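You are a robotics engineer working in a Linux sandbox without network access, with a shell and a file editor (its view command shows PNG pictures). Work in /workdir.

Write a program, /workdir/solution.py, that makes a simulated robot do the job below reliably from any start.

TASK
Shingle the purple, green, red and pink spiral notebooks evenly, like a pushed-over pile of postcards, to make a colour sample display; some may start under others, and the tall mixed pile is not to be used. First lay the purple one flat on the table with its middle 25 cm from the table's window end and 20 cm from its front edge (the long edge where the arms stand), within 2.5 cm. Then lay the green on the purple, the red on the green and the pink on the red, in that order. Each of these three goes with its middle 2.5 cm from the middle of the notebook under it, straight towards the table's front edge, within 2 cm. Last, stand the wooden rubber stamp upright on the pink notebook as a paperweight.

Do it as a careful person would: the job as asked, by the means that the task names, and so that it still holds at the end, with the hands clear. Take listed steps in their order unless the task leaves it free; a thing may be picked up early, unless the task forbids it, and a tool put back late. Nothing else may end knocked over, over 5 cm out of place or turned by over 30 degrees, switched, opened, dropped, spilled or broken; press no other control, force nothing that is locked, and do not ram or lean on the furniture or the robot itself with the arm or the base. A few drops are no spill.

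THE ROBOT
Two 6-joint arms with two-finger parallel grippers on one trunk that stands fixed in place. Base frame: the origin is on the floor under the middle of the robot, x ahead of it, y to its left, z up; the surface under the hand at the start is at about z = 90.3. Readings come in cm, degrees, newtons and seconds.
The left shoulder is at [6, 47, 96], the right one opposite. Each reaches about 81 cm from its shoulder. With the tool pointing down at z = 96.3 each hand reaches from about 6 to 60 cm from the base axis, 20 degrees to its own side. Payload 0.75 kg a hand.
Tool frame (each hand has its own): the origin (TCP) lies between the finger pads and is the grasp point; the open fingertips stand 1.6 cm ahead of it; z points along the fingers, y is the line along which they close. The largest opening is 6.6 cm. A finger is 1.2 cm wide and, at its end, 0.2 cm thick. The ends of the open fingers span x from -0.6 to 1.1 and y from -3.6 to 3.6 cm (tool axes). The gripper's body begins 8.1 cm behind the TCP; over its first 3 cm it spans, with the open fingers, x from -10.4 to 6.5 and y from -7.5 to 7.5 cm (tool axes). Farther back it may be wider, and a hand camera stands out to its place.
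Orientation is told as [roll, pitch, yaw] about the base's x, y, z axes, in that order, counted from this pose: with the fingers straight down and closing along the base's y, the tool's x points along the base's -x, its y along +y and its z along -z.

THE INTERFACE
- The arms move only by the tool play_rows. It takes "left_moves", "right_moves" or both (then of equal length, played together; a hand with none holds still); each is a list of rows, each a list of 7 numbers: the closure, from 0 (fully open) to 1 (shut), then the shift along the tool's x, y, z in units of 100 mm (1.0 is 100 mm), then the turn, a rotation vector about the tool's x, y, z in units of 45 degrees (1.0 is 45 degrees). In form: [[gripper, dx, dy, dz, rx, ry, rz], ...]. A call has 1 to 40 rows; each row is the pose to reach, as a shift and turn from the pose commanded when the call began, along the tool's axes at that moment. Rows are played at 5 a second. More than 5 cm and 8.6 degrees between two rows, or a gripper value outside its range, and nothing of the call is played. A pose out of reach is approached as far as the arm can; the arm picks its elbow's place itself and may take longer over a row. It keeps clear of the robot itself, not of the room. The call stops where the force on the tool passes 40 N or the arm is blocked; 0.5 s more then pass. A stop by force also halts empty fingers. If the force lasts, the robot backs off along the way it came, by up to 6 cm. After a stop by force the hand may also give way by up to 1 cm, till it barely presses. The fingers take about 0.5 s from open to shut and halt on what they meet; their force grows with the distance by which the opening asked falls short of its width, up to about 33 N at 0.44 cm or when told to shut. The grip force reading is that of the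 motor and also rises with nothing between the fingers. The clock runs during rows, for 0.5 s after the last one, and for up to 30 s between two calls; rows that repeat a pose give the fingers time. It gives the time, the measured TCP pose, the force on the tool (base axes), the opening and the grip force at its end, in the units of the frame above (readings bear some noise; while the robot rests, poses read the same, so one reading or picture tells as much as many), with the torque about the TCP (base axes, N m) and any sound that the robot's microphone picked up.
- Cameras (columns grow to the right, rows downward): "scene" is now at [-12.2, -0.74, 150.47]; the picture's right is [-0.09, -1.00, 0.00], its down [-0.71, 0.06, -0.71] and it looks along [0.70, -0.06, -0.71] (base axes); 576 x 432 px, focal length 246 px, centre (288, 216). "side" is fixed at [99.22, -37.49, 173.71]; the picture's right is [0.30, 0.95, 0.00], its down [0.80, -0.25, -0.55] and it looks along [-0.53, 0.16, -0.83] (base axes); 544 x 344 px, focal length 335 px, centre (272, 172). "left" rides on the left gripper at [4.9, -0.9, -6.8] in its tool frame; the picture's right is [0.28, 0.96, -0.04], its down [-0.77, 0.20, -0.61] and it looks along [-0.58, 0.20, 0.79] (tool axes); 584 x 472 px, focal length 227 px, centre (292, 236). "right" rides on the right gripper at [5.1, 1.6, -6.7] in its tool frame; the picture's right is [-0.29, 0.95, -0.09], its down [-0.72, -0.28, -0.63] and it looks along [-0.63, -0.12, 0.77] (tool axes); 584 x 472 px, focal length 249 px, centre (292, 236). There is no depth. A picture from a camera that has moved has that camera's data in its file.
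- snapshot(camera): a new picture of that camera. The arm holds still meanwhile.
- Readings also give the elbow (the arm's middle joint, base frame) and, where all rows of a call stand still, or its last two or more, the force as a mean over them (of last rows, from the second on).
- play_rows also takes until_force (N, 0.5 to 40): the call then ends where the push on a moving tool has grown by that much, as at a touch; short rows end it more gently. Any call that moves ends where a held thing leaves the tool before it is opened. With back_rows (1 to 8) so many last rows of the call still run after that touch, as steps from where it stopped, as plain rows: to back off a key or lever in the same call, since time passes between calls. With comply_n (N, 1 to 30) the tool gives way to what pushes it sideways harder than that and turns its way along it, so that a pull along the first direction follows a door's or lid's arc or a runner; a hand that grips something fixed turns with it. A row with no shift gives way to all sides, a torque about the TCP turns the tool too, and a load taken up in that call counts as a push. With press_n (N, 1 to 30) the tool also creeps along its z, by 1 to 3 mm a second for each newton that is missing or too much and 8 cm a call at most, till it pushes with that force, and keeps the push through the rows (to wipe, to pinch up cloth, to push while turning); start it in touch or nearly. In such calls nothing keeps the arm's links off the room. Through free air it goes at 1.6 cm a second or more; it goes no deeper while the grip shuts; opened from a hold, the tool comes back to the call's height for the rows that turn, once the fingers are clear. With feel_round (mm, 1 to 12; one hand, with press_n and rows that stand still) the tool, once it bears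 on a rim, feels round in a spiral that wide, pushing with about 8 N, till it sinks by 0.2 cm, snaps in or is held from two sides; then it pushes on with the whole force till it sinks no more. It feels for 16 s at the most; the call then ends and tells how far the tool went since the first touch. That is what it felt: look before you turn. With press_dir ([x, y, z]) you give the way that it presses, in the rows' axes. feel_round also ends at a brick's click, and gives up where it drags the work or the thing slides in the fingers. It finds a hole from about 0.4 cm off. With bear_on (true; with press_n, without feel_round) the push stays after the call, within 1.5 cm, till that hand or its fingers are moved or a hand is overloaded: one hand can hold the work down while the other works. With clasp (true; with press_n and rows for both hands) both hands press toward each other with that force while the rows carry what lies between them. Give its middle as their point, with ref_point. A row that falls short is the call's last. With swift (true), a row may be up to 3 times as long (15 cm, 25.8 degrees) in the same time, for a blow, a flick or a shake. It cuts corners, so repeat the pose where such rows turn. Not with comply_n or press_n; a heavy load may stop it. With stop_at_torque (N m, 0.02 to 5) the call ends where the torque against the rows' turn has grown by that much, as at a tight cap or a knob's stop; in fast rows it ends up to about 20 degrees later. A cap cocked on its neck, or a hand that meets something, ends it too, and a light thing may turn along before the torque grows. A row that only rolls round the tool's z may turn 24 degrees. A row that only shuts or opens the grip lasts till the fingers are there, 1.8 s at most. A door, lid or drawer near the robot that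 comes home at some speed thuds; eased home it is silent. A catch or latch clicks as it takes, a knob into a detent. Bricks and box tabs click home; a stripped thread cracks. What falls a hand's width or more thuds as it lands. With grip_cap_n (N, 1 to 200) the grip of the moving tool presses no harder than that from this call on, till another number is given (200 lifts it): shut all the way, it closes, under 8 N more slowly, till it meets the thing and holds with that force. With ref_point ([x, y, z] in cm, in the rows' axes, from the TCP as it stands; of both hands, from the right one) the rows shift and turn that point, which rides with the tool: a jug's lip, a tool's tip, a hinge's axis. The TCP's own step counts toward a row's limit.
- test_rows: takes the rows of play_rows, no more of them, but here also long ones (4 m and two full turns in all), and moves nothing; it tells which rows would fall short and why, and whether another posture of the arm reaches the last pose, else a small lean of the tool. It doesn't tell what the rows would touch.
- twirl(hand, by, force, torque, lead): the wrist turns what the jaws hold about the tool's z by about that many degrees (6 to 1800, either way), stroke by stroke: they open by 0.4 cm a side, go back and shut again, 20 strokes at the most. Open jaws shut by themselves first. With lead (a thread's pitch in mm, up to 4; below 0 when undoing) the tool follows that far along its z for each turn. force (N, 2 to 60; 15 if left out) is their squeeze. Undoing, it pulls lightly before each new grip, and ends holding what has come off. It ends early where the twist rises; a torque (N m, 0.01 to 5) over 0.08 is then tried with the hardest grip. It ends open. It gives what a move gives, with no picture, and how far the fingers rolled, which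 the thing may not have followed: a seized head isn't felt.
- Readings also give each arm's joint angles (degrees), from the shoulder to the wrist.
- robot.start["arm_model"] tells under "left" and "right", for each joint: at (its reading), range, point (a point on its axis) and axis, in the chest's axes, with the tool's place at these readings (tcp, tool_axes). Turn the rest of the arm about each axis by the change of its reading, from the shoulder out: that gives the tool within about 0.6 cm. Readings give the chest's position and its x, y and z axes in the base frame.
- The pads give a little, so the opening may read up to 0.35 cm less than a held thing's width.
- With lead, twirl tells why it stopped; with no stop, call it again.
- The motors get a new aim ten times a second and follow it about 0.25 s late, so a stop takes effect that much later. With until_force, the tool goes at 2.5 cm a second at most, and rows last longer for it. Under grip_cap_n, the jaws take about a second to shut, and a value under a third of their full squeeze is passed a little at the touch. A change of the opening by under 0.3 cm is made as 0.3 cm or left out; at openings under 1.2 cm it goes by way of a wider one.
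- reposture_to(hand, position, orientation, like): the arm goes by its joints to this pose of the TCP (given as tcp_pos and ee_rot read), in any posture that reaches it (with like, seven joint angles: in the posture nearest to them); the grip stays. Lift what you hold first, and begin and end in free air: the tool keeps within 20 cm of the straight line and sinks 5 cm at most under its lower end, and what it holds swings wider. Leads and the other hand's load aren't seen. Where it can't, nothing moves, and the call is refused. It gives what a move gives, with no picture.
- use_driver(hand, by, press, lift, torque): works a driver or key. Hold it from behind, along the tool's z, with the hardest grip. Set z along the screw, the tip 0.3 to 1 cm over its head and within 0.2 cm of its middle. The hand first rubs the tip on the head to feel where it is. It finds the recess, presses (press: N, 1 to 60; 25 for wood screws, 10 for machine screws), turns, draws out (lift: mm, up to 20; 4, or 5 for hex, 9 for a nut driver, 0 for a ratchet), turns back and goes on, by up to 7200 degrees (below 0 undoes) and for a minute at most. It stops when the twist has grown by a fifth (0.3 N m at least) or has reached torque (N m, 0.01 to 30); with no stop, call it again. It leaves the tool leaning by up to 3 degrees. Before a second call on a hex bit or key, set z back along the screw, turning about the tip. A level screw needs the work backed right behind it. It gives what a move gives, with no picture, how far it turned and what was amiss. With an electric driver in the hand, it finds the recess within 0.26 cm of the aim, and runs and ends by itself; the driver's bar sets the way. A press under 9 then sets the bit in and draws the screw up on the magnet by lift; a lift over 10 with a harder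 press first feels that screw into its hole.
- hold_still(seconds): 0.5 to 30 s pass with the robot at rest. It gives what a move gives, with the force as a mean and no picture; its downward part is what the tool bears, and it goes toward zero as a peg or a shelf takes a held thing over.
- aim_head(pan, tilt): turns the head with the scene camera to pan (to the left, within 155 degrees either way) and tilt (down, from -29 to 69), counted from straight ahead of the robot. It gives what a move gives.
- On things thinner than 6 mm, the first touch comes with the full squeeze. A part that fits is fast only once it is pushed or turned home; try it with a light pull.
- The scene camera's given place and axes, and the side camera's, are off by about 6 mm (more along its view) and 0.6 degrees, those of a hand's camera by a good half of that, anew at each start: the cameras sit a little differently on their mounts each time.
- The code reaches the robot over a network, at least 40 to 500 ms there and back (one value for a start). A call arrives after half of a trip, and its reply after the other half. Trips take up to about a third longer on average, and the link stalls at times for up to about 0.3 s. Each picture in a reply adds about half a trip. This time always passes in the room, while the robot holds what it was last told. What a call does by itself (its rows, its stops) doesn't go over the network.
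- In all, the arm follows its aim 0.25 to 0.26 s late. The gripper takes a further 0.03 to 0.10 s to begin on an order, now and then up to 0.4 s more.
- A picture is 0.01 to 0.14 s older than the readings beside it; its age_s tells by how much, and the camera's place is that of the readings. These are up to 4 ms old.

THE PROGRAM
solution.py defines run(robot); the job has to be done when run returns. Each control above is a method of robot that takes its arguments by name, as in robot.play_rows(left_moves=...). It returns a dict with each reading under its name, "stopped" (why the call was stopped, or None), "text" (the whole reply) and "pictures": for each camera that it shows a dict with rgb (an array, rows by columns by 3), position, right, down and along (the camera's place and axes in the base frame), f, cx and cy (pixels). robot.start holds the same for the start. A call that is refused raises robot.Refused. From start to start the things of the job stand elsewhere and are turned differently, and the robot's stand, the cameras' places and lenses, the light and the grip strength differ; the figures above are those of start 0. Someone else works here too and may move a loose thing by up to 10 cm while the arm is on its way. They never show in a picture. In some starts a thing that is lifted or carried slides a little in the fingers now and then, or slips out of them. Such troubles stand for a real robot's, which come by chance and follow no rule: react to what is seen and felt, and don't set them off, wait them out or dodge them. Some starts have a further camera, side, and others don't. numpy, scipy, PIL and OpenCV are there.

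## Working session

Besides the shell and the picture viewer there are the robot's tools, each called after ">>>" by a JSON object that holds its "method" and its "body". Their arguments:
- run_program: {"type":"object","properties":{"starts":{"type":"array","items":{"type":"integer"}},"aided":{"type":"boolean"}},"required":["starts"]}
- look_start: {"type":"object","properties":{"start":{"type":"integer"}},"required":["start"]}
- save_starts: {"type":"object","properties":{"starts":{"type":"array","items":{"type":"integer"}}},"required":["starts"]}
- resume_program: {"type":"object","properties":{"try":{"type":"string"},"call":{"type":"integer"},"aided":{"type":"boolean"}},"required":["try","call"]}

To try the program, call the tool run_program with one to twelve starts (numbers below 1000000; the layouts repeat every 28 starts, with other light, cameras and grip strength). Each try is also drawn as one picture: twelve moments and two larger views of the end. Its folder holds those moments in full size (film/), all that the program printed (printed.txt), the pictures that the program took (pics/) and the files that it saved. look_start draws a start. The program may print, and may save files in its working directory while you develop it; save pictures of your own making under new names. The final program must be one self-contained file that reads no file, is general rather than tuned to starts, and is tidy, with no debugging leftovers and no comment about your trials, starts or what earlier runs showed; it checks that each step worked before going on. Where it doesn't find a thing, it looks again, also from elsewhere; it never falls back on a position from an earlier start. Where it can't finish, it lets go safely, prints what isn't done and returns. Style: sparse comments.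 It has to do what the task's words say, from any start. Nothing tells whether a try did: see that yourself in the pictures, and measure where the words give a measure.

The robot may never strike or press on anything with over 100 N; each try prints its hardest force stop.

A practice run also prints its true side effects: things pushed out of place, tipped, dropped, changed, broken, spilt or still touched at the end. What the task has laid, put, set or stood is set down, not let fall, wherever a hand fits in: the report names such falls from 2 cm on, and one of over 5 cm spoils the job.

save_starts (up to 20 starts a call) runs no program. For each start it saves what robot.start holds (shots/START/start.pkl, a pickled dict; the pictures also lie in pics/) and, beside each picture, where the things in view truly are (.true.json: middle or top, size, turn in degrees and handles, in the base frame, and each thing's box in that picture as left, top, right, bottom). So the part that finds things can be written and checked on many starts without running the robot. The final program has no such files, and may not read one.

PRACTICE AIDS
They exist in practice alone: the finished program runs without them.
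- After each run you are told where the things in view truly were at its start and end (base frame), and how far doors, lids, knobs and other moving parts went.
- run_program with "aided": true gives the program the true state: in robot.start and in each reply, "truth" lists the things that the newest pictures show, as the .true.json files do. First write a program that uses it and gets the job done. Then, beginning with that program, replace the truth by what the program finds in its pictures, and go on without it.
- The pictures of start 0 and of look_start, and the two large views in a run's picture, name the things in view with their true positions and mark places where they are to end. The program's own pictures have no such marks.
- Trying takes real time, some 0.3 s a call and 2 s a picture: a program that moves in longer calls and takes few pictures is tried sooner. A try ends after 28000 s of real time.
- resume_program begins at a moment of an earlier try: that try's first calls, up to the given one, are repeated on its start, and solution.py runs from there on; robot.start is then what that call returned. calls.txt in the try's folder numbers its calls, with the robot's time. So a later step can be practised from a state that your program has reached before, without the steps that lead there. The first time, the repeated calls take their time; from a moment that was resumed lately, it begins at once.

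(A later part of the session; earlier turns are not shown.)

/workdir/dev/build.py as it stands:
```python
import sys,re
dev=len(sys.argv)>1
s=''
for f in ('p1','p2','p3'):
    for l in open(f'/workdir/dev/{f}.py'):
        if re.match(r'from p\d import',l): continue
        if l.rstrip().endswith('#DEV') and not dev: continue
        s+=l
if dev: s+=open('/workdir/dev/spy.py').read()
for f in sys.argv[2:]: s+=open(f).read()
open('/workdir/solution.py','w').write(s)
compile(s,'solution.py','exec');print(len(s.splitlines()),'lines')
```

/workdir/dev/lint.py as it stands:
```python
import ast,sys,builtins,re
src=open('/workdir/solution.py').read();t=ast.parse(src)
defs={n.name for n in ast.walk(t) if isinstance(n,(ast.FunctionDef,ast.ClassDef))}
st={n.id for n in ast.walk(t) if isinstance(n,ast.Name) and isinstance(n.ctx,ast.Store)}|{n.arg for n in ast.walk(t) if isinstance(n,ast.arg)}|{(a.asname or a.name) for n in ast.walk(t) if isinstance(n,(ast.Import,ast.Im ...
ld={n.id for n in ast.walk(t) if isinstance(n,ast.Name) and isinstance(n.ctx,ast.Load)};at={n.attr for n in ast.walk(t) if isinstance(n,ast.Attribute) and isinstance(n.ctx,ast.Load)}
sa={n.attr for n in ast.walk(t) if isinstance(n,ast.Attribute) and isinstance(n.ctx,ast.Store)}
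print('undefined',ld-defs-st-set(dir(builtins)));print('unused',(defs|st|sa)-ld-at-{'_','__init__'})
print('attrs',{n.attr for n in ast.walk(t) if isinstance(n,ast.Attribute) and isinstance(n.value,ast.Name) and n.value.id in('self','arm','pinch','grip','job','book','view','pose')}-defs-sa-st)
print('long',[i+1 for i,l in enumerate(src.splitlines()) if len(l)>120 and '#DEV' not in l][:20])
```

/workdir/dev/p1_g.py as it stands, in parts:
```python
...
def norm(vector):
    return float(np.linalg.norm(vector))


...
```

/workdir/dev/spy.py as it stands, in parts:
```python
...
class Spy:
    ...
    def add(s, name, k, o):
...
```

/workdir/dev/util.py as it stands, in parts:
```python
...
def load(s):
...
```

```bash
cd /workdir/dev; cat > dist.py <<'E'
import glob,pickle,sys,numpy as np
np.set_printoptions(precision=1,suppress=True)
seen=set()
for d in sorted(glob.glob('/workdir/runs/*/log.pkl')):
    name=d.split('/')[3]
    if int(name[:3])<int(sys.argv[1]): continue
    log=pickle.load(open(d,'rb'))
    if not log[0][2].get('truth') or log[0][2].get('time_s',0)>5: continue
    seen.add(name.split('start')[1])
    prev=None;tcps=[];out=[]
    for i,(n,k,o) in enumerate(log):
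        for a in('left','right'):
            if a+'_tcp_pos' in o: tcps.append(o[a+'_tcp_pos'])
        if 'scene' in (o.get('pictures') or {}) and o.get('truth'):
            now=[(t['name'],np.array(t['centre'])) for t in o['truth'] if 'centre' in t and 'cover' not in t['name'] and 'handle' not in t['name']]
            if prev:
                gone=[p for p in prev if not any(p[0]==q[0] and np.linalg.norm(p[1]-q[1])<.6 for q in now)]
                new=[q for q in now if not any(p[0]==q[0] and np.linalg.norm(p[1]-q[1])<.6 for p in prev)]
                for g in gone:
                    c=[q for q in new if q[0]==g[0] and 1.5<np.linalg.norm(q[1]-g[1])<12 and abs(q[1][2]-g[1][2])<.3]
                    if c and np.linalg.norm(np.array(tcps)-g[1],axis=1).min()>10: out.append((i,g[0],g[1],c[0][1]-g[1]))
            prev=now;tcps=tcps[-2:]
    if out: print(name,*[f'{a} {b} {c} {e}' for a,b,c,e in out[:3]],sep=' | ')
print(len(seen),'starts')
E
python3 dist.py 0; cat ../runs/027_start519/printed.txt | cut -c1-100 | uniq -c
```

```text
005_start0 | 78 spiral notebook [ 48.6 -16.   90.7] [8.8 0.6 0. ] | 96 spiral notebook [ 57.4 -15.4  90.7] [-11.7   0.3   0. ]
014_start20 | 440 spiral notebook [46.5  5.3 89.4] [ 0.1 -7.1  0. ] | 453 spiral notebook [ 48.4 -12.8  89.4] [ 0.1 -1.8  0. ]
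021_start101 | 251 spiral notebook [45.6 -5.9 90.3] [-11.4  -0.1   0.3]
021_start88 | 215 spiral notebook [ 47.6 -13.7  92. ] [ 1.9 -0.5  0. ]
022_start88 | 348 rubber stamp [ 44.1 -13.9  98. ] [ 1.3  5.3 -0.3]
034_start523 | 249 spiral notebook [ 46.6 -13.5  90. ] [-0.8 -4.9  0. ]
034_start524 | 251 spiral notebook [48.  -3.6 89.4] [1.6 1.2 0. ] | 308 spiral notebook [41.6 10.9 90.2] [-1.5  0.6  0. ] | 308 spiral notebook [43.1 11.1 89.4] [11.6 -2.2  0. ]
035_start523 | 247 spiral notebook [51.5 -0.7 90.6] [-1.2 -4.1 -0.1] | 386 spiral notebook [ 46.1 -13.6  90. ] [ 0.6 -2.4  0. ]
035_start524 | 247 spiral notebook [59.2  5.  90.1] [-5.2 -1.8  0. ]
046_start521 | 181 spiral notebook [63.8 -6.7 90.1] [-5.9 -0.2  0. ] | 191 spiral notebook [58.  -6.8 90.1] [-1.2 -1.9  0. ]
046_start527 | 255 spiral notebook [ 50.5 -16.5  90.4] [ 3.  -0.6  0. ] | 281 spiral notebook [ 42.3 -20.3  91.5] [ 5.9  2.5 -0.2] | 392 spiral notebook [ 45.3 -14.3  91.1] [ 4.1  9.6 -0.3]
75 starts
      1 Setback: the red notebook has moved
      2 Setback: the green notebook is not where it was
      3 Setback: the purple notebook is not to be seen
      4 Setback: the green notebook is not where it was
      1 Not done: laying the purple notebook, laying the green notebook, laying the red notebook, laying the
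```

```bash
cd /workdir/dev; python3 build.py; python3 lint.py; cp ../solution.py final_48.py
```

```text
1278 lines
undefined set()
unused {'run'}
attrs set()
long []
```

>>> {"method": "run_program", "body": {"starts": [544,545,546,547,548,549,550,551,552,553,554,555]}}

```text
start 544: the program ran to its end; ended at 1680 s after 1308 calls; force stops 0; side effects: none; picture: runs/048_start544/film.png
truly, at the start (base frame, cm): spiral notebook middle [41.1, -20.6, 91.2], turned -85.0 degrees; packing table window end top [55.9, -6.1, 90.1], turned -85.0 degrees; spiral notebook middle [42.6, -20.5, 90.4], turned -85.0 degrees; spiral notebook middle [38.8, 6.3, 91.2], turned -85.0 degrees; spiral notebook middle [40.2, 6.7, 90.4], turned -85.0 degrees; rubber stamp middle [61.4, -25.7, 94.0], turned -145.0 degrees; notebook cover middle [38.7, 6.4, 91.6], turned to -0.0 degrees (shut 0.0, open 185.0); notebook cover middle [41.1, -20.5, 91.6], turned to -0.0 degrees (shut 0.0, open 185.0); notebook cover middle [42.6, -20.3, 90.8], turned to -0.0 degrees (shut 0.0, open 185.0); notebook cover middle [40.2, 6.6, 90.8], turned to -0.0 degrees (shut 0.0, open 185.0); tape end middle [43.3, -53.8, 100.7], its own corners [[38.8, -53.0, 99.0], [39.0, -55.4, 99.0], [47.7, -54.7, 102.6], [47.5, -52.3, 102.6]], 100% lying open; tape reel middle [48.6, -53.4, 97.4], turned to 0.1 degrees (shut 0.0, open 360.0); tape dispenser middle [46.6, -53.6, 94.7], turned -85.0 degrees; wire nippers middle [63.3, -42.4, 90.6], turned -99.0 degrees; nipper handle middle [61.3, -46.1, 90.6], turned to -0.0 degrees (shut 0.0, open 16.0); spiral notebook middle [69.8, -54.3, 94.4], turned -79.0 degrees
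truly, at the end (base frame, cm): spiral notebook middle [47.5, -8.0, 90.4], turned -80.0 degrees; packing table window end top [55.9, -6.1, 90.1], turned -85.0 degrees; spiral notebook middle [45.1, -7.3, 91.2], turned -83.0 degrees; spiral notebook middle [31.2, -20.0, 90.4], turned -87.0 degrees; spiral notebook middle [32.5, -40.0, 90.4], turned -86.0 degrees; rubber stamp middle [61.4, -25.7, 94.0], turned -145.0 degrees; notebook cover middle [32.5, -40.1, 90.8], turned to -0.0 degrees (shut 0.0, open 185.0); tape reel middle [48.6, -53.4, 97.4], turned to 0.1 degrees (shut 0.0, open 360.0); notebook cover middle [31.2, -19.8, 90.8], turned to -0.0 degrees (shut 0.0, open 185.0); tape dispenser middle [46.6, -53.6, 94.7], turned -85.0 degrees; nipper handle middle [61.3, -46.1, 90.6], turned to -0.0 degrees (shut 0.0, open 16.0); wire nippers middle [63.3, -42.4, 90.6], turned -99.0 degrees; notebook cover middle [45.1, -7.2, 91.6], turned to -0.0 degrees (shut 0.0, open 185.0); notebook cover middle [47.5, -7.8, 90.8], turned to -0.0 degrees (shut 0.0, open 185.0)
truly, parts that move: notebook cover turns from 0 (shut) to 185 (open) degrees: -0 at the start, -0 to -0 on the way, -0 at the end; notebook cover turns from 0 (shut) to 185 (open) degrees: -0 at the start, -0 to -0 on the way, -0 at the end; notebook cover turns from 0 (shut) to 185 (open) degrees: -0 at the start, -0 to -0 on the way, -0 at the end; notebook cover turns from 0 (shut) to 185 (open) degrees: -0 at the start, -0 to -0 on the way, -0 at the end; tape reel turns from 0 (shut) to 360 (open) degrees: 0.1 at the start, 0.1 to 0.1 on the way, 0.1 at the end; nipper handle turns from 0 (shut) to 16 (open) degrees: -0 at the start, -0 to -0 on the way, -0 at the end; notebook cover turns from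 0 (shut) to 185 (open) degrees: -0 at the start, -0 to -0 on the way, -0 at the end; notebook cover turns from 0 (shut) to 185 (open) degrees: -0 at the start, -0 to -0 on the way, -0 at the end
Setback: the pink notebook is not where it was
Setback: the right arm stopped: out of reach
Setback: the right arm stopped: out of reach
Setback: the right arm stopped: out of reach
Not done: laying the red notebook, laying the pink notebook, standing the stamp on top.

start 545: the program ran to its end; ended at 398 s after 280 calls; force stops 0; side effects: none; picture: runs/048_start545/film.png
truly, at the start (base frame, cm): spiral notebook middle [36.4, -23.8, 90.4], turned -94.0 degrees; packing table window end top [53.3, -11.8, 89.3], turned -94.0 degrees; spiral notebook middle [37.9, -23.9, 89.6], turned -94.0 degrees; spiral notebook middle [38.3, 3.1, 90.4], turned -94.0 degrees; spiral notebook middle [39.8, 3.4, 89.6], turned -94.0 degrees; rubber stamp middle [61.6, -30.1, 93.2], turned 45.0 degrees; notebook cover middle [38.3, 3.3, 90.8], turned to -0.0 degrees (shut 0.0, open 185.0); notebook cover middle [39.8, 3.2, 90.0], turned to -0.0 degrees (shut 0.0, open 185.0); notebook cover middle [36.4, -23.6, 90.8], turned to -0.0 degrees (shut 0.0, open 185.0); notebook cover middle [37.9, -23.8, 90.0], turned to -0.0 degrees (shut 0.0, open 185.0); tape reel middle [38.8, -57.3, 96.6], turned to 0.1 degrees (shut 0.0, open 360.0); tape dispenser middle [36.8, -57.2, 93.9], turned -94.0 degrees; wire nippers middle [59.5, -43.7, 89.8], turned -120.0 degrees; nipper handle middle [56.4, -46.4, 89.8], turned to -0.0 degrees (shut 0.0, open 16.0)
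truly, at the end (base frame, cm): spiral notebook middle [45.2, -11.3, 89.6], turned -93.0 degrees; packing table window end top [53.3, -11.8, 89.3], turned -94.0 degrees; spiral notebook middle [42.8, -11.2, 90.4], turned -94.0 degrees; spiral notebook middle [40.6, -11.3, 91.2], turned -92.0 degrees; spiral notebook middle [38.4, -10.8, 92.0], turned -93.0 degrees; rubber stamp middle [40.1, -11.3, 96.4], turned 74.0 degrees; tape end middle [33.4, -56.9, 99.8], its own corners [[29.1, -55.4, 98.1], [28.9, -57.8, 98.1], [37.6, -58.5, 101.8], [37.8, -56.1, 101.8]], 100% lying open; tape reel middle [38.8, -57.3, 96.6], turned to 0.1 degrees (shut 0.0, open 360.0); tape dispenser middle [36.8, -57.2, 93.9], turned -94.0 degrees; nipper handle middle [56.4, -46.4, 89.8], turned to -0.0 degrees (shut 0.0, open 16.0); wire nippers middle [59.5, -43.7, 89.8], turned -120.0 degrees; notebook cover middle [38.4, -11.0, 92.4], turned to -0.0 degrees (shut 0.0, open 185.0); notebook cover middle [40.6, -11.1, 91.6], turned to -0.0 degrees (shut 0.0, open 185.0); notebook cover middle [59.5, -61.7, 94.0], turned to -0.0 degrees (shut 0.0, open 185.0); spiral notebook middle [59.5, -61.5, 93.6], turned -88.0 degrees; notebook cover middle [59.3, -62.1, 93.2], turned to -0.0 degrees (shut 0.0, open 185.0)
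truly, parts that move: notebook cover turns from 0 (shut) to 185 (open) degrees: -0 at the start, -0 to -0 on the way, -0 at the end; notebook cover turns from 0 (shut) to 185 (open) degrees: -0 at the start, -0 to -0 on the way, -0 at the end; notebook cover turns from 0 (shut) to 185 (open) degrees: -0 at the start, -0 to -0 on the way, -0 at the end; notebook cover turns from 0 (shut) to 185 (open) degrees: -0 at the start, -0 to -0 on the way, -0 at the end; tape reel turns from 0 (shut) to 360 (open) degrees: 0.1 at the start, 0.1 to 0.1 on the way, 0.1 at the end; nipper handle turns from 0 (shut) to 16 (open) degrees: -0 at the start, -0 to -0 on the way, -0 at the end; notebook cover turns from 0 (shut) to 185 (open) degrees: -0 at the start, -0 to -0 on the way, -0 at the end; notebook cover turns from 0 (shut) to 185 (open) degrees: -0 at the start, -0 to -0 on the way, -0 at the end
Setback: the right arm stopped: stopped in row 1 (right hand): the held thing left the tool; the commanded pose is now the measured one
Done.

start 546: the program ran to its end; ended at 373 s after 253 calls; force stops 0; side effects: none; picture: runs/048_start546/film.png
truly, at the start (base frame, cm): spiral notebook middle [39.4, -21.0, 90.8], turned -89.0 degrees; packing table window end top [55.2, -7.5, 89.7], turned -89.0 degrees; spiral notebook middle [40.9, -20.9, 90.0], turned -89.0 degrees; spiral notebook middle [38.9, 6.0, 90.8], turned -89.0 degrees; spiral notebook middle [40.4, 6.4, 90.0], turned -89.0 degrees; rubber stamp middle [58.8, -13.4, 93.6], turned 33.0 degrees; notebook cover middle [38.9, 6.2, 91.2], turned to -0.0 degrees (shut 0.0, open 185.0); notebook cover middle [40.4, 6.2, 90.4], turned to -0.0 degrees (shut 0.0, open 185.0); notebook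 cover middle [39.4, -20.8, 91.2], turned to -0.0 degrees (shut 0.0, open 185.0); notebook cover middle [40.9, -20.8, 90.4], turned to -0.0 degrees (shut 0.0, open 185.0); tape end middle [39.4, -54.2, 100.2], its own corners [[35.0, -53.1, 98.5], [35.0, -55.5, 98.5], [43.7, -55.4, 102.2], [43.7, -53.0, 102.2]], 100% lying open; tape reel middle [44.8, -54.1, 97.0], turned to 0.1 degrees (shut 0.0, open 360.0); tape dispenser middle [42.8, -54.2, 94.3], turned -89.0 degrees; wire nippers middle [60.5, -45.3, 90.2], turned -100.0 degrees; nipper handle middle [58.5, -48.9, 90.2], turned to -0.0 degrees (shut 0.0, open 16.0)
truly, at the end (base frame, cm): spiral notebook middle [47.0, -7.9, 90.0], turned -88.0 degrees; packing table window end top [55.2, -7.5, 89.7], turned -89.0 degrees; spiral notebook middle [45.1, -7.8, 90.8], turned -87.0 degrees; spiral notebook middle [42.5, -8.1, 91.6], turned -88.0 degrees; spiral notebook middle [39.7, -8.0, 92.4], turned -87.0 degrees; rubber stamp middle [41.6, -8.3, 96.7], turned 47.0 degrees; tape end middle [39.4, -54.2, 100.2], its own corners [[35.0, -53.1, 98.5], [35.0, -55.5, 98.5], [43.7, -55.4, 102.2], [43.7, -53.0, 102.2]], 100% lying open; tape reel middle [44.8, -54.1, 97.0], turned to 0.1 degrees (shut 0.0, open 360.0); tape dispenser middle [42.8, -54.2, 94.3], turned -89.0 degrees; nipper handle middle [58.5, -48.9, 90.2], turned to -0.0 degrees (shut 0.0, open 16.0); wire nippers middle [60.5, -45.3, 90.2], turned -100.0 degrees; notebook cover middle [39.7, -8.2, 92.8], turned to -0.0 degrees (shut 0.0, open 185.0); notebook cover middle [42.5, -7.9, 92.0], turned to -0.0 degrees (shut 0.0, open 185.0); notebook cover middle [45.1, -7.6, 91.2], turned to -0.0 degrees (shut 0.0, open 185.0); wrapping film sheet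 middle [42.0, -78.0, 89.7], its own corners [[29.6, -61.0, 89.7], [28.8, -94.4, 89.7], [54.4, -95.1, 89.7], [55.2, -61.7, 89.7]], 100% lying open; notebook cover middle [65.9, -56.6, 94.4], turned to -0.0 degrees (shut 0.0, open 185.0)
truly, parts that move: notebook cover turns from 0 (shut) to 185 (open) degrees: -0 at the start, -0 to -0 on the way, -0 at the end; notebook cover turns from 0 (shut) to 185 (open) degrees: -0 at the start, -0 to -0 on the way, -0 at the end; notebook cover turns from 0 (shut) to 185 (open) degrees: -0 at the start, -0 to -0 on the way, -0 at the end; notebook cover turns from 0 (shut) to 185 (open) degrees: -0 at the start, -0 to -0 on the way, -0 at the end; tape reel turns from 0 (shut) to 360 (open) degrees: 0.1 at the start, 0.1 to 0.1 on the way, 0.1 at the end; nipper handle turns from 0 (shut) to 16 (open) degrees: -0 at the start, -0 to -0 on the way, -0 at the end; notebook cover turns from 0 (shut) to 185 (open) degrees: -0 at the start, -0 to -0 on the way, -0 at the end; notebook cover turns from 0 (shut) to 185 (open) degrees: -0 at the start, -0 to -0 on the way, -0 at the end
Done.

start 547: the program ran to its end; ended at 450 s after 250 calls; force stops 0; side effects: none; picture: runs/048_start547/film.png
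truly, at the start (base frame, cm): spiral notebook middle [37.2, -17.6, 90.9], turned -86.0 degrees; packing table window end top [52.1, -3.3, 89.7], turned -86.0 degrees; spiral notebook middle [38.7, -17.5, 90.1], turned -86.0 degrees; spiral notebook middle [35.1, 9.3, 90.9], turned -86.0 degrees; spiral notebook middle [36.6, 9.7, 90.1], turned -86.0 degrees; rubber stamp middle [64.9, -15.7, 93.6], turned 79.0 degrees; notebook cover middle [35.1, 9.4, 91.3], turned to -0.0 degrees (shut 0.0, open 185.0); notebook cover middle [36.6, 9.6, 90.5], turned to -0.0 degrees (shut 0.0, open 185.0); notebook cover middle [37.2, -17.5, 91.3], turned to -0.0 degrees (shut 0.0, open 185.0); notebook cover middle [38.7, -17.4, 90.5], turned to -0.0 degrees (shut 0.0, open 185.0); tape end middle [39.1, -50.8, 100.3], its own corners [[34.6, -50.0, 98.6], [34.8, -52.4, 98.6], [43.5, -51.7, 102.3], [43.3, -49.3, 102.3]], 100% lying open; tape reel middle [44.4, -50.5, 97.1], turned to 0.1 degrees (shut 0.0, open 360.0); tape dispenser middle [42.4, -50.6, 94.3], turned -86.0 degrees; ink pad middle [66.4, 3.5, 90.5], turned -111.0 degrees; wire nippers middle [67.5, -37.9, 90.2], turned -89.0 degrees
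truly, at the end (base frame, cm): spiral notebook middle [44.4, -4.4, 90.1], turned -83.0 degrees; packing table window end top [52.1, -3.3, 89.7], turned -86.0 degrees; spiral notebook middle [42.1, -4.7, 90.9], turned -84.0 degrees; spiral notebook middle [39.5, -5.0, 91.7], turned -84.0 degrees; spiral notebook middle [36.6, -4.8, 92.5], turned -82.0 degrees; rubber stamp middle [39.8, -4.9, 96.8], turned 102.0 degrees; tape end middle [39.1, -50.8, 100.3], its own corners [[34.6, -50.0, 98.6], [34.8, -52.4, 98.6], [43.5, -51.7, 102.3], [43.3, -49.3, 102.3]], 100% lying open; tape reel middle [44.4, -50.5, 97.1], turned to 0.1 degrees (shut 0.0, open 360.0); tape dispenser middle [42.4, -50.6, 94.3], turned -86.0 degrees; notebook cover middle [36.6, -5.0, 92.9], turned to -0.0 degrees (shut 0.0, open 185.0); notebook cover middle [39.5, -4.8, 92.1], turned to -0.0 degrees (shut 0.0, open 185.0); notebook cover middle [65.6, -51.7, 94.5], turned to -0.0 degrees (shut 0.0, open 185.0); spiral notebook middle [65.6, -51.5, 94.1], turned -79.0 degrees; wrapping film sheet middle [43.1, -74.5, 89.8], its own corners [[29.7, -58.2, 89.8], [30.8, -91.6, 89.8], [56.4, -90.8, 89.8], [55.3, -57.4, 89.8]], 100% lying open; wrapping film sheet middle [43.2, -74.6, 89.8], its own corners [[29.7, -58.4, 89.8], [31.1, -91.8, 89.8], [56.6, -90.8, 89.8], [55.3, -57.4, 89.8]], 100% lying open; spiral notebook middle [65.5, -52.4, 93.3], turned -79.0 degrees
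truly, parts that move: notebook cover turns from 0 (shut) to 185 (open) degrees: -0 at the start, -0 to -0 on the way, -0 at the end; notebook cover turns from 0 (shut) to 185 (open) degrees: -0 at the start, -0 to -0 on the way, -0 at the end; notebook cover turns from 0 (shut) to 185 (open) degrees: -0 at the start, -0 to -0 on the way, -0 at the end; notebook cover turns from 0 (shut) to 185 (open) degrees: -0 at the start, -0 to -0 on the way, -0 at the end; tape reel turns from 0 (shut) to 360 (open) degrees: 0.1 at the start, 0.1 to 0.1 on the way, 0.1 at the end; notebook cover turns from 0 (shut) to 185 (open) degrees: -0 at the start, -0 to -0 on the way, -0 at the end; nipper handle turns from 0 (shut) to 16 (open) degrees: -0 at the start, -0 to -0 on the way, -0 at the end; notebook cover turns from 0 (shut) to 185 (open) degrees: -0 at the start, -0 to -0 on the way, -0 at the end
Done.

start 548: the program ran to its end; ended at 358 s after 258 calls; force stops 0; side effects: none; picture: runs/048_start548/film.png
truly, at the start (base frame, cm): spiral notebook middle [38.5, -24.5, 91.3], turned -87.0 degrees; packing table window end top [53.7, -10.5, 90.2], turned -87.0 degrees; spiral notebook middle [40.0, -24.4, 90.5], turned -87.0 degrees; spiral notebook middle [37.0, 2.5, 91.3], turned -87.0 degrees; spiral notebook middle [38.5, 2.9, 90.5], turned -87.0 degrees; rubber stamp middle [59.4, -17.9, 94.1], turned -161.0 degrees; notebook cover middle [38.5, -24.3, 91.7], turned to -0.0 degrees (shut 0.0, open 185.0); notebook cover middle [40.0, -24.2, 90.9], turned to -0.0 degrees (shut 0.0, open 185.0); notebook cover middle [37.0, 2.7, 91.7], turned to -0.0 degrees (shut 0.0, open 185.0); notebook cover middle [38.5, 2.7, 90.9], turned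 to -0.0 degrees (shut 0.0, open 185.0); tape reel middle [44.9, -57.5, 97.6], turned to 0.1 degrees (shut 0.0, open 360.0); tape dispenser middle [42.9, -57.5, 94.8], turned -87.0 degrees; wire nippers middle [66.8, -44.7, 90.7], turned -36.0 degrees; marker pen middle [72.4, -23.2, 91.1], turned -70.0 degrees; ink pad middle [73.4, -6.3, 91.0], turned -65.0 degrees
truly, at the end (base frame, cm): spiral notebook middle [46.0, -10.5, 90.5], turned -85.0 degrees; packing table window end top [53.7, -10.5, 90.2], turned -87.0 degrees; spiral notebook middle [44.2, -10.6, 91.3], turned -88.0 degrees; spiral notebook middle [41.6, -11.0, 92.1], turned -85.0 degrees; spiral notebook middle [39.4, -10.8, 92.9], turned -84.0 degrees; rubber stamp middle [40.9, -11.2, 97.3], turned -144.0 degrees; tape end middle [39.5, -57.7, 100.8], its own corners [[35.1, -56.7, 99.1], [35.2, -59.1, 99.1], [43.9, -58.7, 102.7], [43.8, -56.3, 102.7]], 100% lying open; tape reel middle [44.9, -57.5, 97.6], turned to 0.1 degrees (shut 0.0, open 360.0); tape dispenser middle [42.9, -57.5, 94.8], turned -87.0 degrees; notebook cover middle [39.4, -11.0, 93.3], turned to -0.0 degrees (shut 0.0, open 185.0); notebook cover middle [41.5, -10.8, 92.5], turned to -0.0 degrees (shut 0.0, open 185.0); notebook cover middle [44.2, -10.5, 91.7], turned to -0.0 degrees (shut 0.0, open 185.0); notebook cover middle [46.0, -10.3, 90.9], turned to -0.0 degrees (shut 0.0, open 185.0); wire nippers middle [66.8, -44.7, 90.7], turned -36.0 degrees
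truly, parts that move: notebook cover turns from 0 (shut) to 185 (open) degrees: -0 at the start, -0 to -0 on the way, -0 at the end; notebook cover turns from 0 (shut) to 185 (open) degrees: -0 at the start, -0 to -0 on the way, -0 at the end; notebook cover turns from 0 (shut) to 185 (open) degrees: -0 at the start, -0 to -0 on the way, -0 at the end; notebook cover turns from 0 (shut) to 185 (open) degrees: -0 at the start, -0 to -0 on the way, -0 at the end; tape reel turns from 0 (shut) to 360 (open) degrees: 0.1 at the start, 0.1 to 0.1 on the way, 0.1 at the end; notebook cover turns from 0 (shut) to 185 (open) degrees: -0 at the start, -0 to -0 on the way, -0 at the end; nipper handle turns from 0 (shut) to 16 (open) degrees: -0 at the start, -0 to -0 on the way, -0 at the end; notebook cover turns from 0 (shut) to 185 (open) degrees: -0 at the start, -0 to -0 on the way, -0 at the end
Done.

start 549: the program ran to its end; ended at 328 s after 219 calls; force stops 0; side effects: none; picture: runs/048_start549/film.png
truly, at the start (base frame, cm): spiral notebook middle [40.7, -19.0, 90.3], turned -87.0 degrees; packing table window end top [56.1, -5.1, 89.2], turned -87.0 degrees; spiral notebook middle [42.2, -18.9, 89.5], turned -87.0 degrees; spiral notebook middle [39.5, 8.0, 90.3], turned -87.0 degrees; spiral notebook middle [40.9, 8.4, 89.5], turned -87.0 degrees; rubber stamp middle [57.6, -21.9, 93.0], turned 65.0 degrees; notebook cover middle [40.7, -18.8, 90.7], turned to -0.0 degrees (shut 0.0, open 185.0); notebook cover middle [42.2, -18.7, 89.9], turned to -0.0 degrees (shut 0.0, open 185.0); notebook cover middle [39.4, 8.2, 90.7], turned to -0.0 degrees (shut 0.0, open 185.0); notebook cover middle [40.9, 8.2, 89.9], turned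 to -0.0 degrees (shut 0.0, open 185.0); tape end middle [41.6, -52.2, 99.7], its own corners [[37.1, -51.2, 98.0], [37.2, -53.6, 98.0], [45.9, -53.2, 101.7], [45.8, -50.9, 101.7]], 100% lying open; tape reel middle [46.9, -52.0, 96.5], turned to 0.1 degrees (shut 0.0, open 360.0); tape dispenser middle [44.9, -52.1, 93.7], turned -88.0 degrees; nipper handle middle [65.4, -40.2, 89.7], turned to -0.0 degrees (shut 0.0, open 16.0); wire nippers middle [69.5, -39.3, 89.6], turned -149.0 degrees; marker pen middle [74.7, -19.0, 90.1], turned -68.0 degrees
truly, at the end (base frame, cm): spiral notebook middle [47.6, -5.3, 89.5], turned -86.0 degrees; packing table window end top [56.1, -5.1, 89.2], turned -87.0 degrees; spiral notebook middle [45.5, -5.6, 90.3], turned -84.0 degrees; spiral notebook middle [43.5, -6.0, 91.1], turned -86.0 degrees; spiral notebook middle [41.2, -5.7, 91.9], turned -85.0 degrees; rubber stamp middle [42.3, -6.3, 96.2], turned 86.0 degrees; tape end middle [41.6, -52.2, 99.7], its own corners [[37.1, -51.2, 98.0], [37.2, -53.6, 98.0], [45.9, -53.2, 101.7], [45.8, -50.9, 101.7]], 100% lying open; tape reel middle [46.9, -52.0, 96.5], turned to 0.1 degrees (shut 0.0, open 360.0); tape dispenser middle [44.9, -52.1, 93.7], turned -88.0 degrees; notebook cover middle [41.2, -5.9, 92.3], turned to -0.0 degrees (shut 0.0, open 185.0); notebook cover middle [43.4, -5.8, 91.5], turned to -0.0 degrees (shut 0.0, open 185.0)
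truly, parts that move: notebook cover turns from 0 (shut) to 185 (open) degrees: -0 at the start, -0 to -0 on the way, -0 at the end; notebook cover turns from 0 (shut) to 185 (open) degrees: -0 at the start, -0 to -0 on the way, -0 at the end; notebook cover turns from 0 (shut) to 185 (open) degrees: -0 at the start, -0 to -0 on the way, -0 at the end; notebook cover turns from 0 (shut) to 185 (open) degrees: -0 at the start, -0 to -0 on the way, -0 at the end; tape reel turns from 0 (shut) to 360 (open) degrees: 0.1 at the start, 0.1 to 0.1 on the way, 0.1 at the end; nipper handle turns from 0 (shut) to 16 (open) degrees: -0 at the start, -0 to -0 on the way, -0 at the end; notebook cover turns from 0 (shut) to 185 (open) degrees: -0 at the start, -0 to -0 on the way, -0 at the end; notebook cover turns from 0 (shut) to 185 (open) degrees: -0 at the start, -0 to -0 on the way, -0 at the end
Done.

start 550: the program ran to its end; ended at 383 s after 244 calls; force stops 0; side effects: none; picture: runs/048_start550/film.png
truly, at the start (base frame, cm): spiral notebook middle [32.2, -17.4, 90.3], turned -84.0 degrees; packing table window end top [46.8, -2.7, 89.1], turned -84.0 degrees; spiral notebook middle [33.7, -17.2, 89.5], turned -84.0 degrees; spiral notebook middle [29.6, 9.5, 90.3], turned -84.0 degrees; spiral notebook middle [31.0, 10.0, 89.5], turned -84.0 degrees; rubber stamp middle [48.1, 3.3, 93.0], turned -80.0 degrees; notebook cover middle [29.5, 9.7, 90.7], turned to -0.0 degrees (shut 0.0, open 185.0); notebook cover middle [31.0, 9.8, 89.9], turned to -0.0 degrees (shut 0.0, open 185.0); notebook cover middle [32.2, -17.2, 90.7], turned to -0.0 degrees (shut 0.0, open 185.0); notebook cover middle [33.7, -17.1, 89.9], turned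 to -0.0 degrees (shut 0.0, open 185.0); ink pad middle [59.6, 8.4, 89.9], turned -81.0 degrees; tape reel middle [40.1, -50.0, 96.5], turned to 0.1 degrees (shut 0.0, open 360.0); wire nippers middle [56.7, -36.1, 89.6], turned -53.0 degrees; tape dispenser middle [38.1, -50.2, 93.7], turned -85.0 degrees; marker pen middle [62.9, -10.1, 90.0], turned -26.0 degrees; nipper handle middle [58.0, -40.0, 89.6], turned to -0.0 degrees (shut 0.0, open 16.0)
truly, at the end (base frame, cm): spiral notebook middle [39.5, -4.0, 89.5], turned -82.0 degrees; packing table window end top [46.8, -2.7, 89.1], turned -84.0 degrees; spiral notebook middle [37.1, -4.8, 90.3], turned -81.0 degrees; spiral notebook middle [34.7, -5.3, 91.1], turned -80.0 degrees; spiral notebook middle [32.4, -5.3, 91.9], turned -79.0 degrees; rubber stamp middle [34.4, -5.1, 96.2], turned -94.0 degrees; tape end middle [34.8, -50.5, 99.7], its own corners [[30.3, -49.8, 98.0], [30.5, -52.1, 98.0], [39.2, -51.3, 101.7], [39.0, -49.0, 101.7]], 100% lying open; tape reel middle [40.1, -50.0, 96.5], turned to 0.1 degrees (shut 0.0, open 360.0); tape dispenser middle [38.1, -50.2, 93.7], turned -85.0 degrees; wire nippers middle [56.7, -36.1, 89.6], turned -53.0 degrees; nipper handle middle [58.0, -40.0, 89.6], turned to -0.0 degrees (shut 0.0, open 16.0); notebook cover middle [61.3, -50.9, 93.9], turned to -0.0 degrees (shut 0.0, open 185.0); spiral notebook middle [61.3, -50.7, 93.5], turned -78.0 degrees; notebook cover middle [61.2, -51.3, 93.1], turned to -0.0 degrees (shut 0.0, open 185.0); spiral notebook middle [61.3, -51.5, 92.7], turned -78.0 degrees; notebook cover middle [61.2, -51.2, 92.3], turned to -0.0 degrees (shut 0.0, open 185.0)
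truly, parts that move: notebook cover turns from 0 (shut) to 185 (open) degrees: -0 at the start, -0 to -0 on the way, -0 at the end; notebook cover turns from 0 (shut) to 185 (open) degrees: -0 at the start, -0 to -0 on the way, -0 at the end; notebook cover turns from 0 (shut) to 185 (open) degrees: -0 at the start, -0 to -0 on the way, -0 at the end; notebook cover turns from 0 (shut) to 185 (open) degrees: -0 at the start, -0 to -0 on the way, -0 at the end; tape reel turns from 0 (shut) to 360 (open) degrees: 0.1 at the start, 0.1 to 0.1 on the way, 0.1 at the end; nipper handle turns from 0 (shut) to 16 (open) degrees: -0 at the start, -0 to -0 on the way, -0 at the end; notebook cover turns from 0 (shut) to 185 (open) degrees: -0 at the start, -0 to -0 on the way, -0 at the end; notebook cover turns from 0 (shut) to 185 (open) degrees: -0 at the start, -0 to -0 on the way, -0 at the end
Done.

start 551: the program ran to its end; ended at 331 s after 230 calls; force stops 0; side effects: none; picture: runs/048_start551/film.png
truly, at the start (base frame, cm): spiral notebook middle [36.6, -25.4, 90.8], turned -94.0 degrees; packing table window end top [53.6, -13.5, 89.7], turned -94.0 degrees; spiral notebook middle [38.1, -25.6, 90.0], turned -94.0 degrees; spiral notebook middle [38.7, 1.5, 90.8], turned -94.0 degrees; spiral notebook middle [40.3, 1.7, 90.0], turned -94.0 degrees; rubber stamp middle [66.2, -37.1, 93.6], turned 8.0 degrees; notebook cover middle [38.8, 1.7, 91.2], turned to -0.0 degrees (shut 0.0, open 185.0); notebook cover middle [40.3, 1.5, 90.4], turned to -0.0 degrees (shut 0.0, open 185.0); notebook cover middle [36.7, -25.3, 91.2], turned to -0.0 degrees (shut 0.0, open 185.0); notebook cover middle [38.1, -25.4, 90.4], turned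 to -0.0 degrees (shut 0.0, open 185.0); wire nippers middle [57.8, -47.2, 90.2], turned -122.0 degrees; nipper handle middle [54.6, -49.8, 90.2], turned to -0.0 degrees (shut 0.0, open 16.0); tape reel middle [38.7, -59.0, 97.0], turned to 0.1 degrees (shut 0.0, open 360.0); tape dispenser middle [36.7, -58.8, 94.3], turned -95.0 degrees; notebook cover middle [59.4, -63.5, 94.4], turned to -0.0 degrees (shut 0.0, open 185.0); spiral notebook middle [59.4, -63.3, 94.0], turned -88.0 degrees
truly, at the end (base frame, cm): spiral notebook middle [45.9, -13.4, 90.0], turned -93.0 degrees; packing table window end top [53.6, -13.5, 89.7], turned -94.0 degrees; spiral notebook middle [43.8, -13.6, 90.8], turned -93.0 degrees; spiral notebook middle [41.4, -13.5, 91.6], turned -94.0 degrees; spiral notebook middle [39.0, -13.0, 92.4], turned -92.0 degrees; rubber stamp middle [40.5, -13.6, 96.8], turned 43.0 degrees; tape end middle [33.4, -58.5, 100.2], its own corners [[29.1, -57.0, 98.5], [28.9, -59.4, 98.5], [37.5, -60.1, 102.2], [37.7, -57.7, 102.2]], 100% lying open; tape reel middle [38.7, -59.0, 97.0], turned to 0.1 degrees (shut 0.0, open 360.0); tape dispenser middle [36.7, -58.8, 94.3], turned -95.0 degrees; nipper handle middle [54.6, -49.8, 90.2], turned to -0.0 degrees (shut 0.0, open 16.0); wire nippers middle [57.8, -47.2, 90.2], turned -122.0 degrees; notebook cover middle [39.0, -13.1, 92.8], turned to -0.0 degrees (shut 0.0, open 185.0); notebook cover middle [41.4, -13.3, 92.0], turned to -0.0 degrees (shut 0.0, open 185.0); notebook cover middle [43.8, -13.4, 91.2], turned to -0.0 degrees (shut 0.0, open 185.0); notebook cover middle [59.4, -63.5, 94.4], turned to -0.0 degrees (shut 0.0, open 185.0); spiral notebook middle [59.4, -63.3, 94.0], turned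 -88.0 degrees
truly, parts that move: notebook cover turns from 0 (shut) to 185 (open) degrees: -0 at the start, -0 to -0 on the way, -0 at the end; notebook cover turns from 0 (shut) to 185 (open) degrees: -0 at the start, -0 to -0 on the way, -0 at the end; notebook cover turns from 0 (shut) to 185 (open) degrees: -0 at the start, -0 to -0 on the way, -0 at the end; notebook cover turns from 0 (shut) to 185 (open) degrees: -0 at the start, -0 to -0 on the way, -0 at the end; nipper handle turns from 0 (shut) to 16 (open) degrees: -0 at the start, -0 to -0 on the way, -0 at the end; tape reel turns from 0 (shut) to 360 (open) degrees: 0.1 at the start, 0.1 to 0.1 on the way, 0.1 at the end; notebook cover turns from 0 (shut) to 185 (open) degrees: -0 at the start, -0 to -0 on the way, -0 at the end; notebook cover turns from 0 (shut) to 185 (open) degrees: -0 at the start, -0 to -0 on the way, -0 at the end
Done.

start 552: the program ran to its end; ended at 357 s after 238 calls; force stops 0; side effects: none; picture: runs/048_start552/film.png
truly, at the start (base frame, cm): spiral notebook middle [39.2, -16.2, 90.2], turned -97.0 degrees; packing table window end top [56.7, -5.0, 89.1], turned -97.0 degrees; spiral notebook middle [40.7, -16.4, 89.4], turned -97.0 degrees; spiral notebook middle [42.5, 10.6, 90.2], turned -97.0 degrees; spiral notebook middle [44.0, 10.8, 89.4], turned -97.0 degrees; rubber stamp middle [60.8, -12.8, 93.0], turned -157.0 degrees; notebook cover middle [42.5, 10.8, 90.6], turned to -0.0 degrees (shut 0.0, open 185.0); notebook cover middle [44.0, 10.6, 89.8], turned to -0.0 degrees (shut 0.0, open 185.0); notebook cover middle [39.3, -16.0, 90.6], turned to -0.0 degrees (shut 0.0, open 185.0); notebook cover middle [40.7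, -16.2, 89.8], turned to -0.0 degrees (shut 0.0, open 185.0); tape end middle [34.5, -49.1, 99.6], its own corners [[30.3, -47.4, 97.9], [30.0, -49.8, 97.9], [38.6, -50.8, 101.6], [38.9, -48.5, 101.6]], 100% lying open; tape reel middle [39.9, -49.8, 96.4], turned to 0.1 degrees (shut 0.0, open 360.0); tape dispenser middle [37.9, -49.5, 93.7], turned -97.0 degrees
truly, at the end (base frame, cm): spiral notebook middle [48.5, -4.4, 89.4], turned -97.0 degrees; packing table window end top [56.7, -5.0, 89.1], turned -97.0 degrees; spiral notebook middle [46.3, -4.4, 90.2], turned -97.0 degrees; spiral notebook middle [44.4, -3.9, 91.0], turned -102.0 degrees; spiral notebook middle [43.1, -2.9, 91.8], turned -101.0 degrees; rubber stamp middle [43.9, -3.4, 96.2], turned -140.0 degrees; tape end middle [34.5, -49.1, 99.6], its own corners [[30.3, -47.4, 97.9], [30.0, -49.8, 97.9], [38.6, -50.8, 101.6], [38.9, -48.5, 101.6]], 100% lying open; tape reel middle [39.9, -49.8, 96.4], turned to 0.1 degrees (shut 0.0, open 360.0); tape dispenser middle [37.9, -49.5, 93.7], turned -97.0 degrees; wrapping film sheet middle [33.8, -73.1, 89.1], its own corners [[23.9, -54.5, 89.1], [18.4, -87.4, 89.1], [43.6, -91.7, 89.1], [49.2, -58.7, 89.1]], 100% lying open; wrapping film sheet middle [33.8, -73.2, 89.1], its own corners [[23.8, -54.7, 89.1], [18.6, -87.7, 89.1], [43.9, -91.7, 89.1], [49.1, -58.7, 89.1]], 100% lying open; wrapping film sheet middle [33.9, -73.4, 89.1], its own corners [[23.8, -55.0, 89.1], [18.7, -88.0, 89.1], [44.1, -91.9, 89.1], [49.1, -58.9, 89.1]], 100% lying open; notebook cover middle [57.8, -61.5, 94.6], turned to -0.0 degrees (shut 0.0, open 185.0); notebook cover middle [60.4, -55.2, 93.8], turned to -0.0 degrees (shut 0.0, open 185.0); spiral notebook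 middle [57.8, -61.6, 94.2], turned -69.0 degrees; spiral notebook middle [60.4, -55.0, 93.4], turned -91.0 degrees
truly, parts that move: notebook cover turns from 0 (shut) to 185 (open) degrees: -0 at the start, -0 to -0 on the way, -0 at the end; notebook cover turns from 0 (shut) to 185 (open) degrees: -0 at the start, -0 to -0 on the way, -0 at the end; notebook cover turns from 0 (shut) to 185 (open) degrees: -0 at the start, -0 to -0 on the way, -0 at the end; notebook cover turns from 0 (shut) to 185 (open) degrees: -0 at the start, -0 to -0 on the way, -0 at the end; tape reel turns from 0 (shut) to 360 (open) degrees: 0.1 at the start, 0.1 to 0.1 on the way, 0.1 at the end; notebook cover turns from 0 (shut) to 185 (open) degrees: -0 at the start, -0 to -0 on the way, -0 at the end; nipper handle turns from 0 (shut) to 16 (open) degrees: -0 at the start, -0 to -0 on the way, -0 at the end; notebook cover turns from 0 (shut) to 185 (open) degrees: -0 at the start, -0 to -0 on the way, -0 at the end
Done.

start 553: the program ran to its end; ended at 404 s after 286 calls; force stops 0; side effects: notebook red is still touched; picture: runs/048_start553/film.png
truly, at the start (base frame, cm): spiral notebook middle [31.7, -15.9, 90.4], turned -86.0 degrees; packing table window end top [46.7, -1.5, 89.3], turned -86.0 degrees; spiral notebook middle [33.2, -15.8, 89.6], turned -86.0 degrees; spiral notebook middle [29.7, 11.0, 90.4], turned -86.0 degrees; spiral notebook middle [31.1, 11.5, 89.6], turned -86.0 degrees; rubber stamp middle [52.2, 2.5, 93.2], turned 131.0 degrees; notebook cover middle [29.7, 11.2, 90.8], turned to -0.0 degrees (shut 0.0, open 185.0); notebook cover middle [31.2, 11.3, 90.0], turned to -0.0 degrees (shut 0.0, open 185.0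); notebook cover middle [31.7, -15.7, 90.8], turned to -0.0 degrees (shut 0.0, open 185.0); notebook cover middle [33.2, -15.6, 90.0], turned to -0.0 degrees (shut 0.0, open 185.0); wire nippers middle [55.7, -32.2, 89.8], turned -73.0 degrees; tape end middle [33.6, -49.1, 99.8], its own corners [[29.1, -48.2, 98.1], [29.3, -50.6, 98.1], [37.9, -50.0, 101.8], [37.8, -47.6, 101.8]], 100% lying open; tape reel middle [38.9, -48.7, 96.6], turned to 0.1 degrees (shut 0.0, open 360.0); tape dispenser middle [36.9, -48.9, 93.9], turned -86.0 degrees; nipper handle middle [55.5, -36.3, 89.8], turned to -0.0 degrees (shut 0.0, open 16.0)
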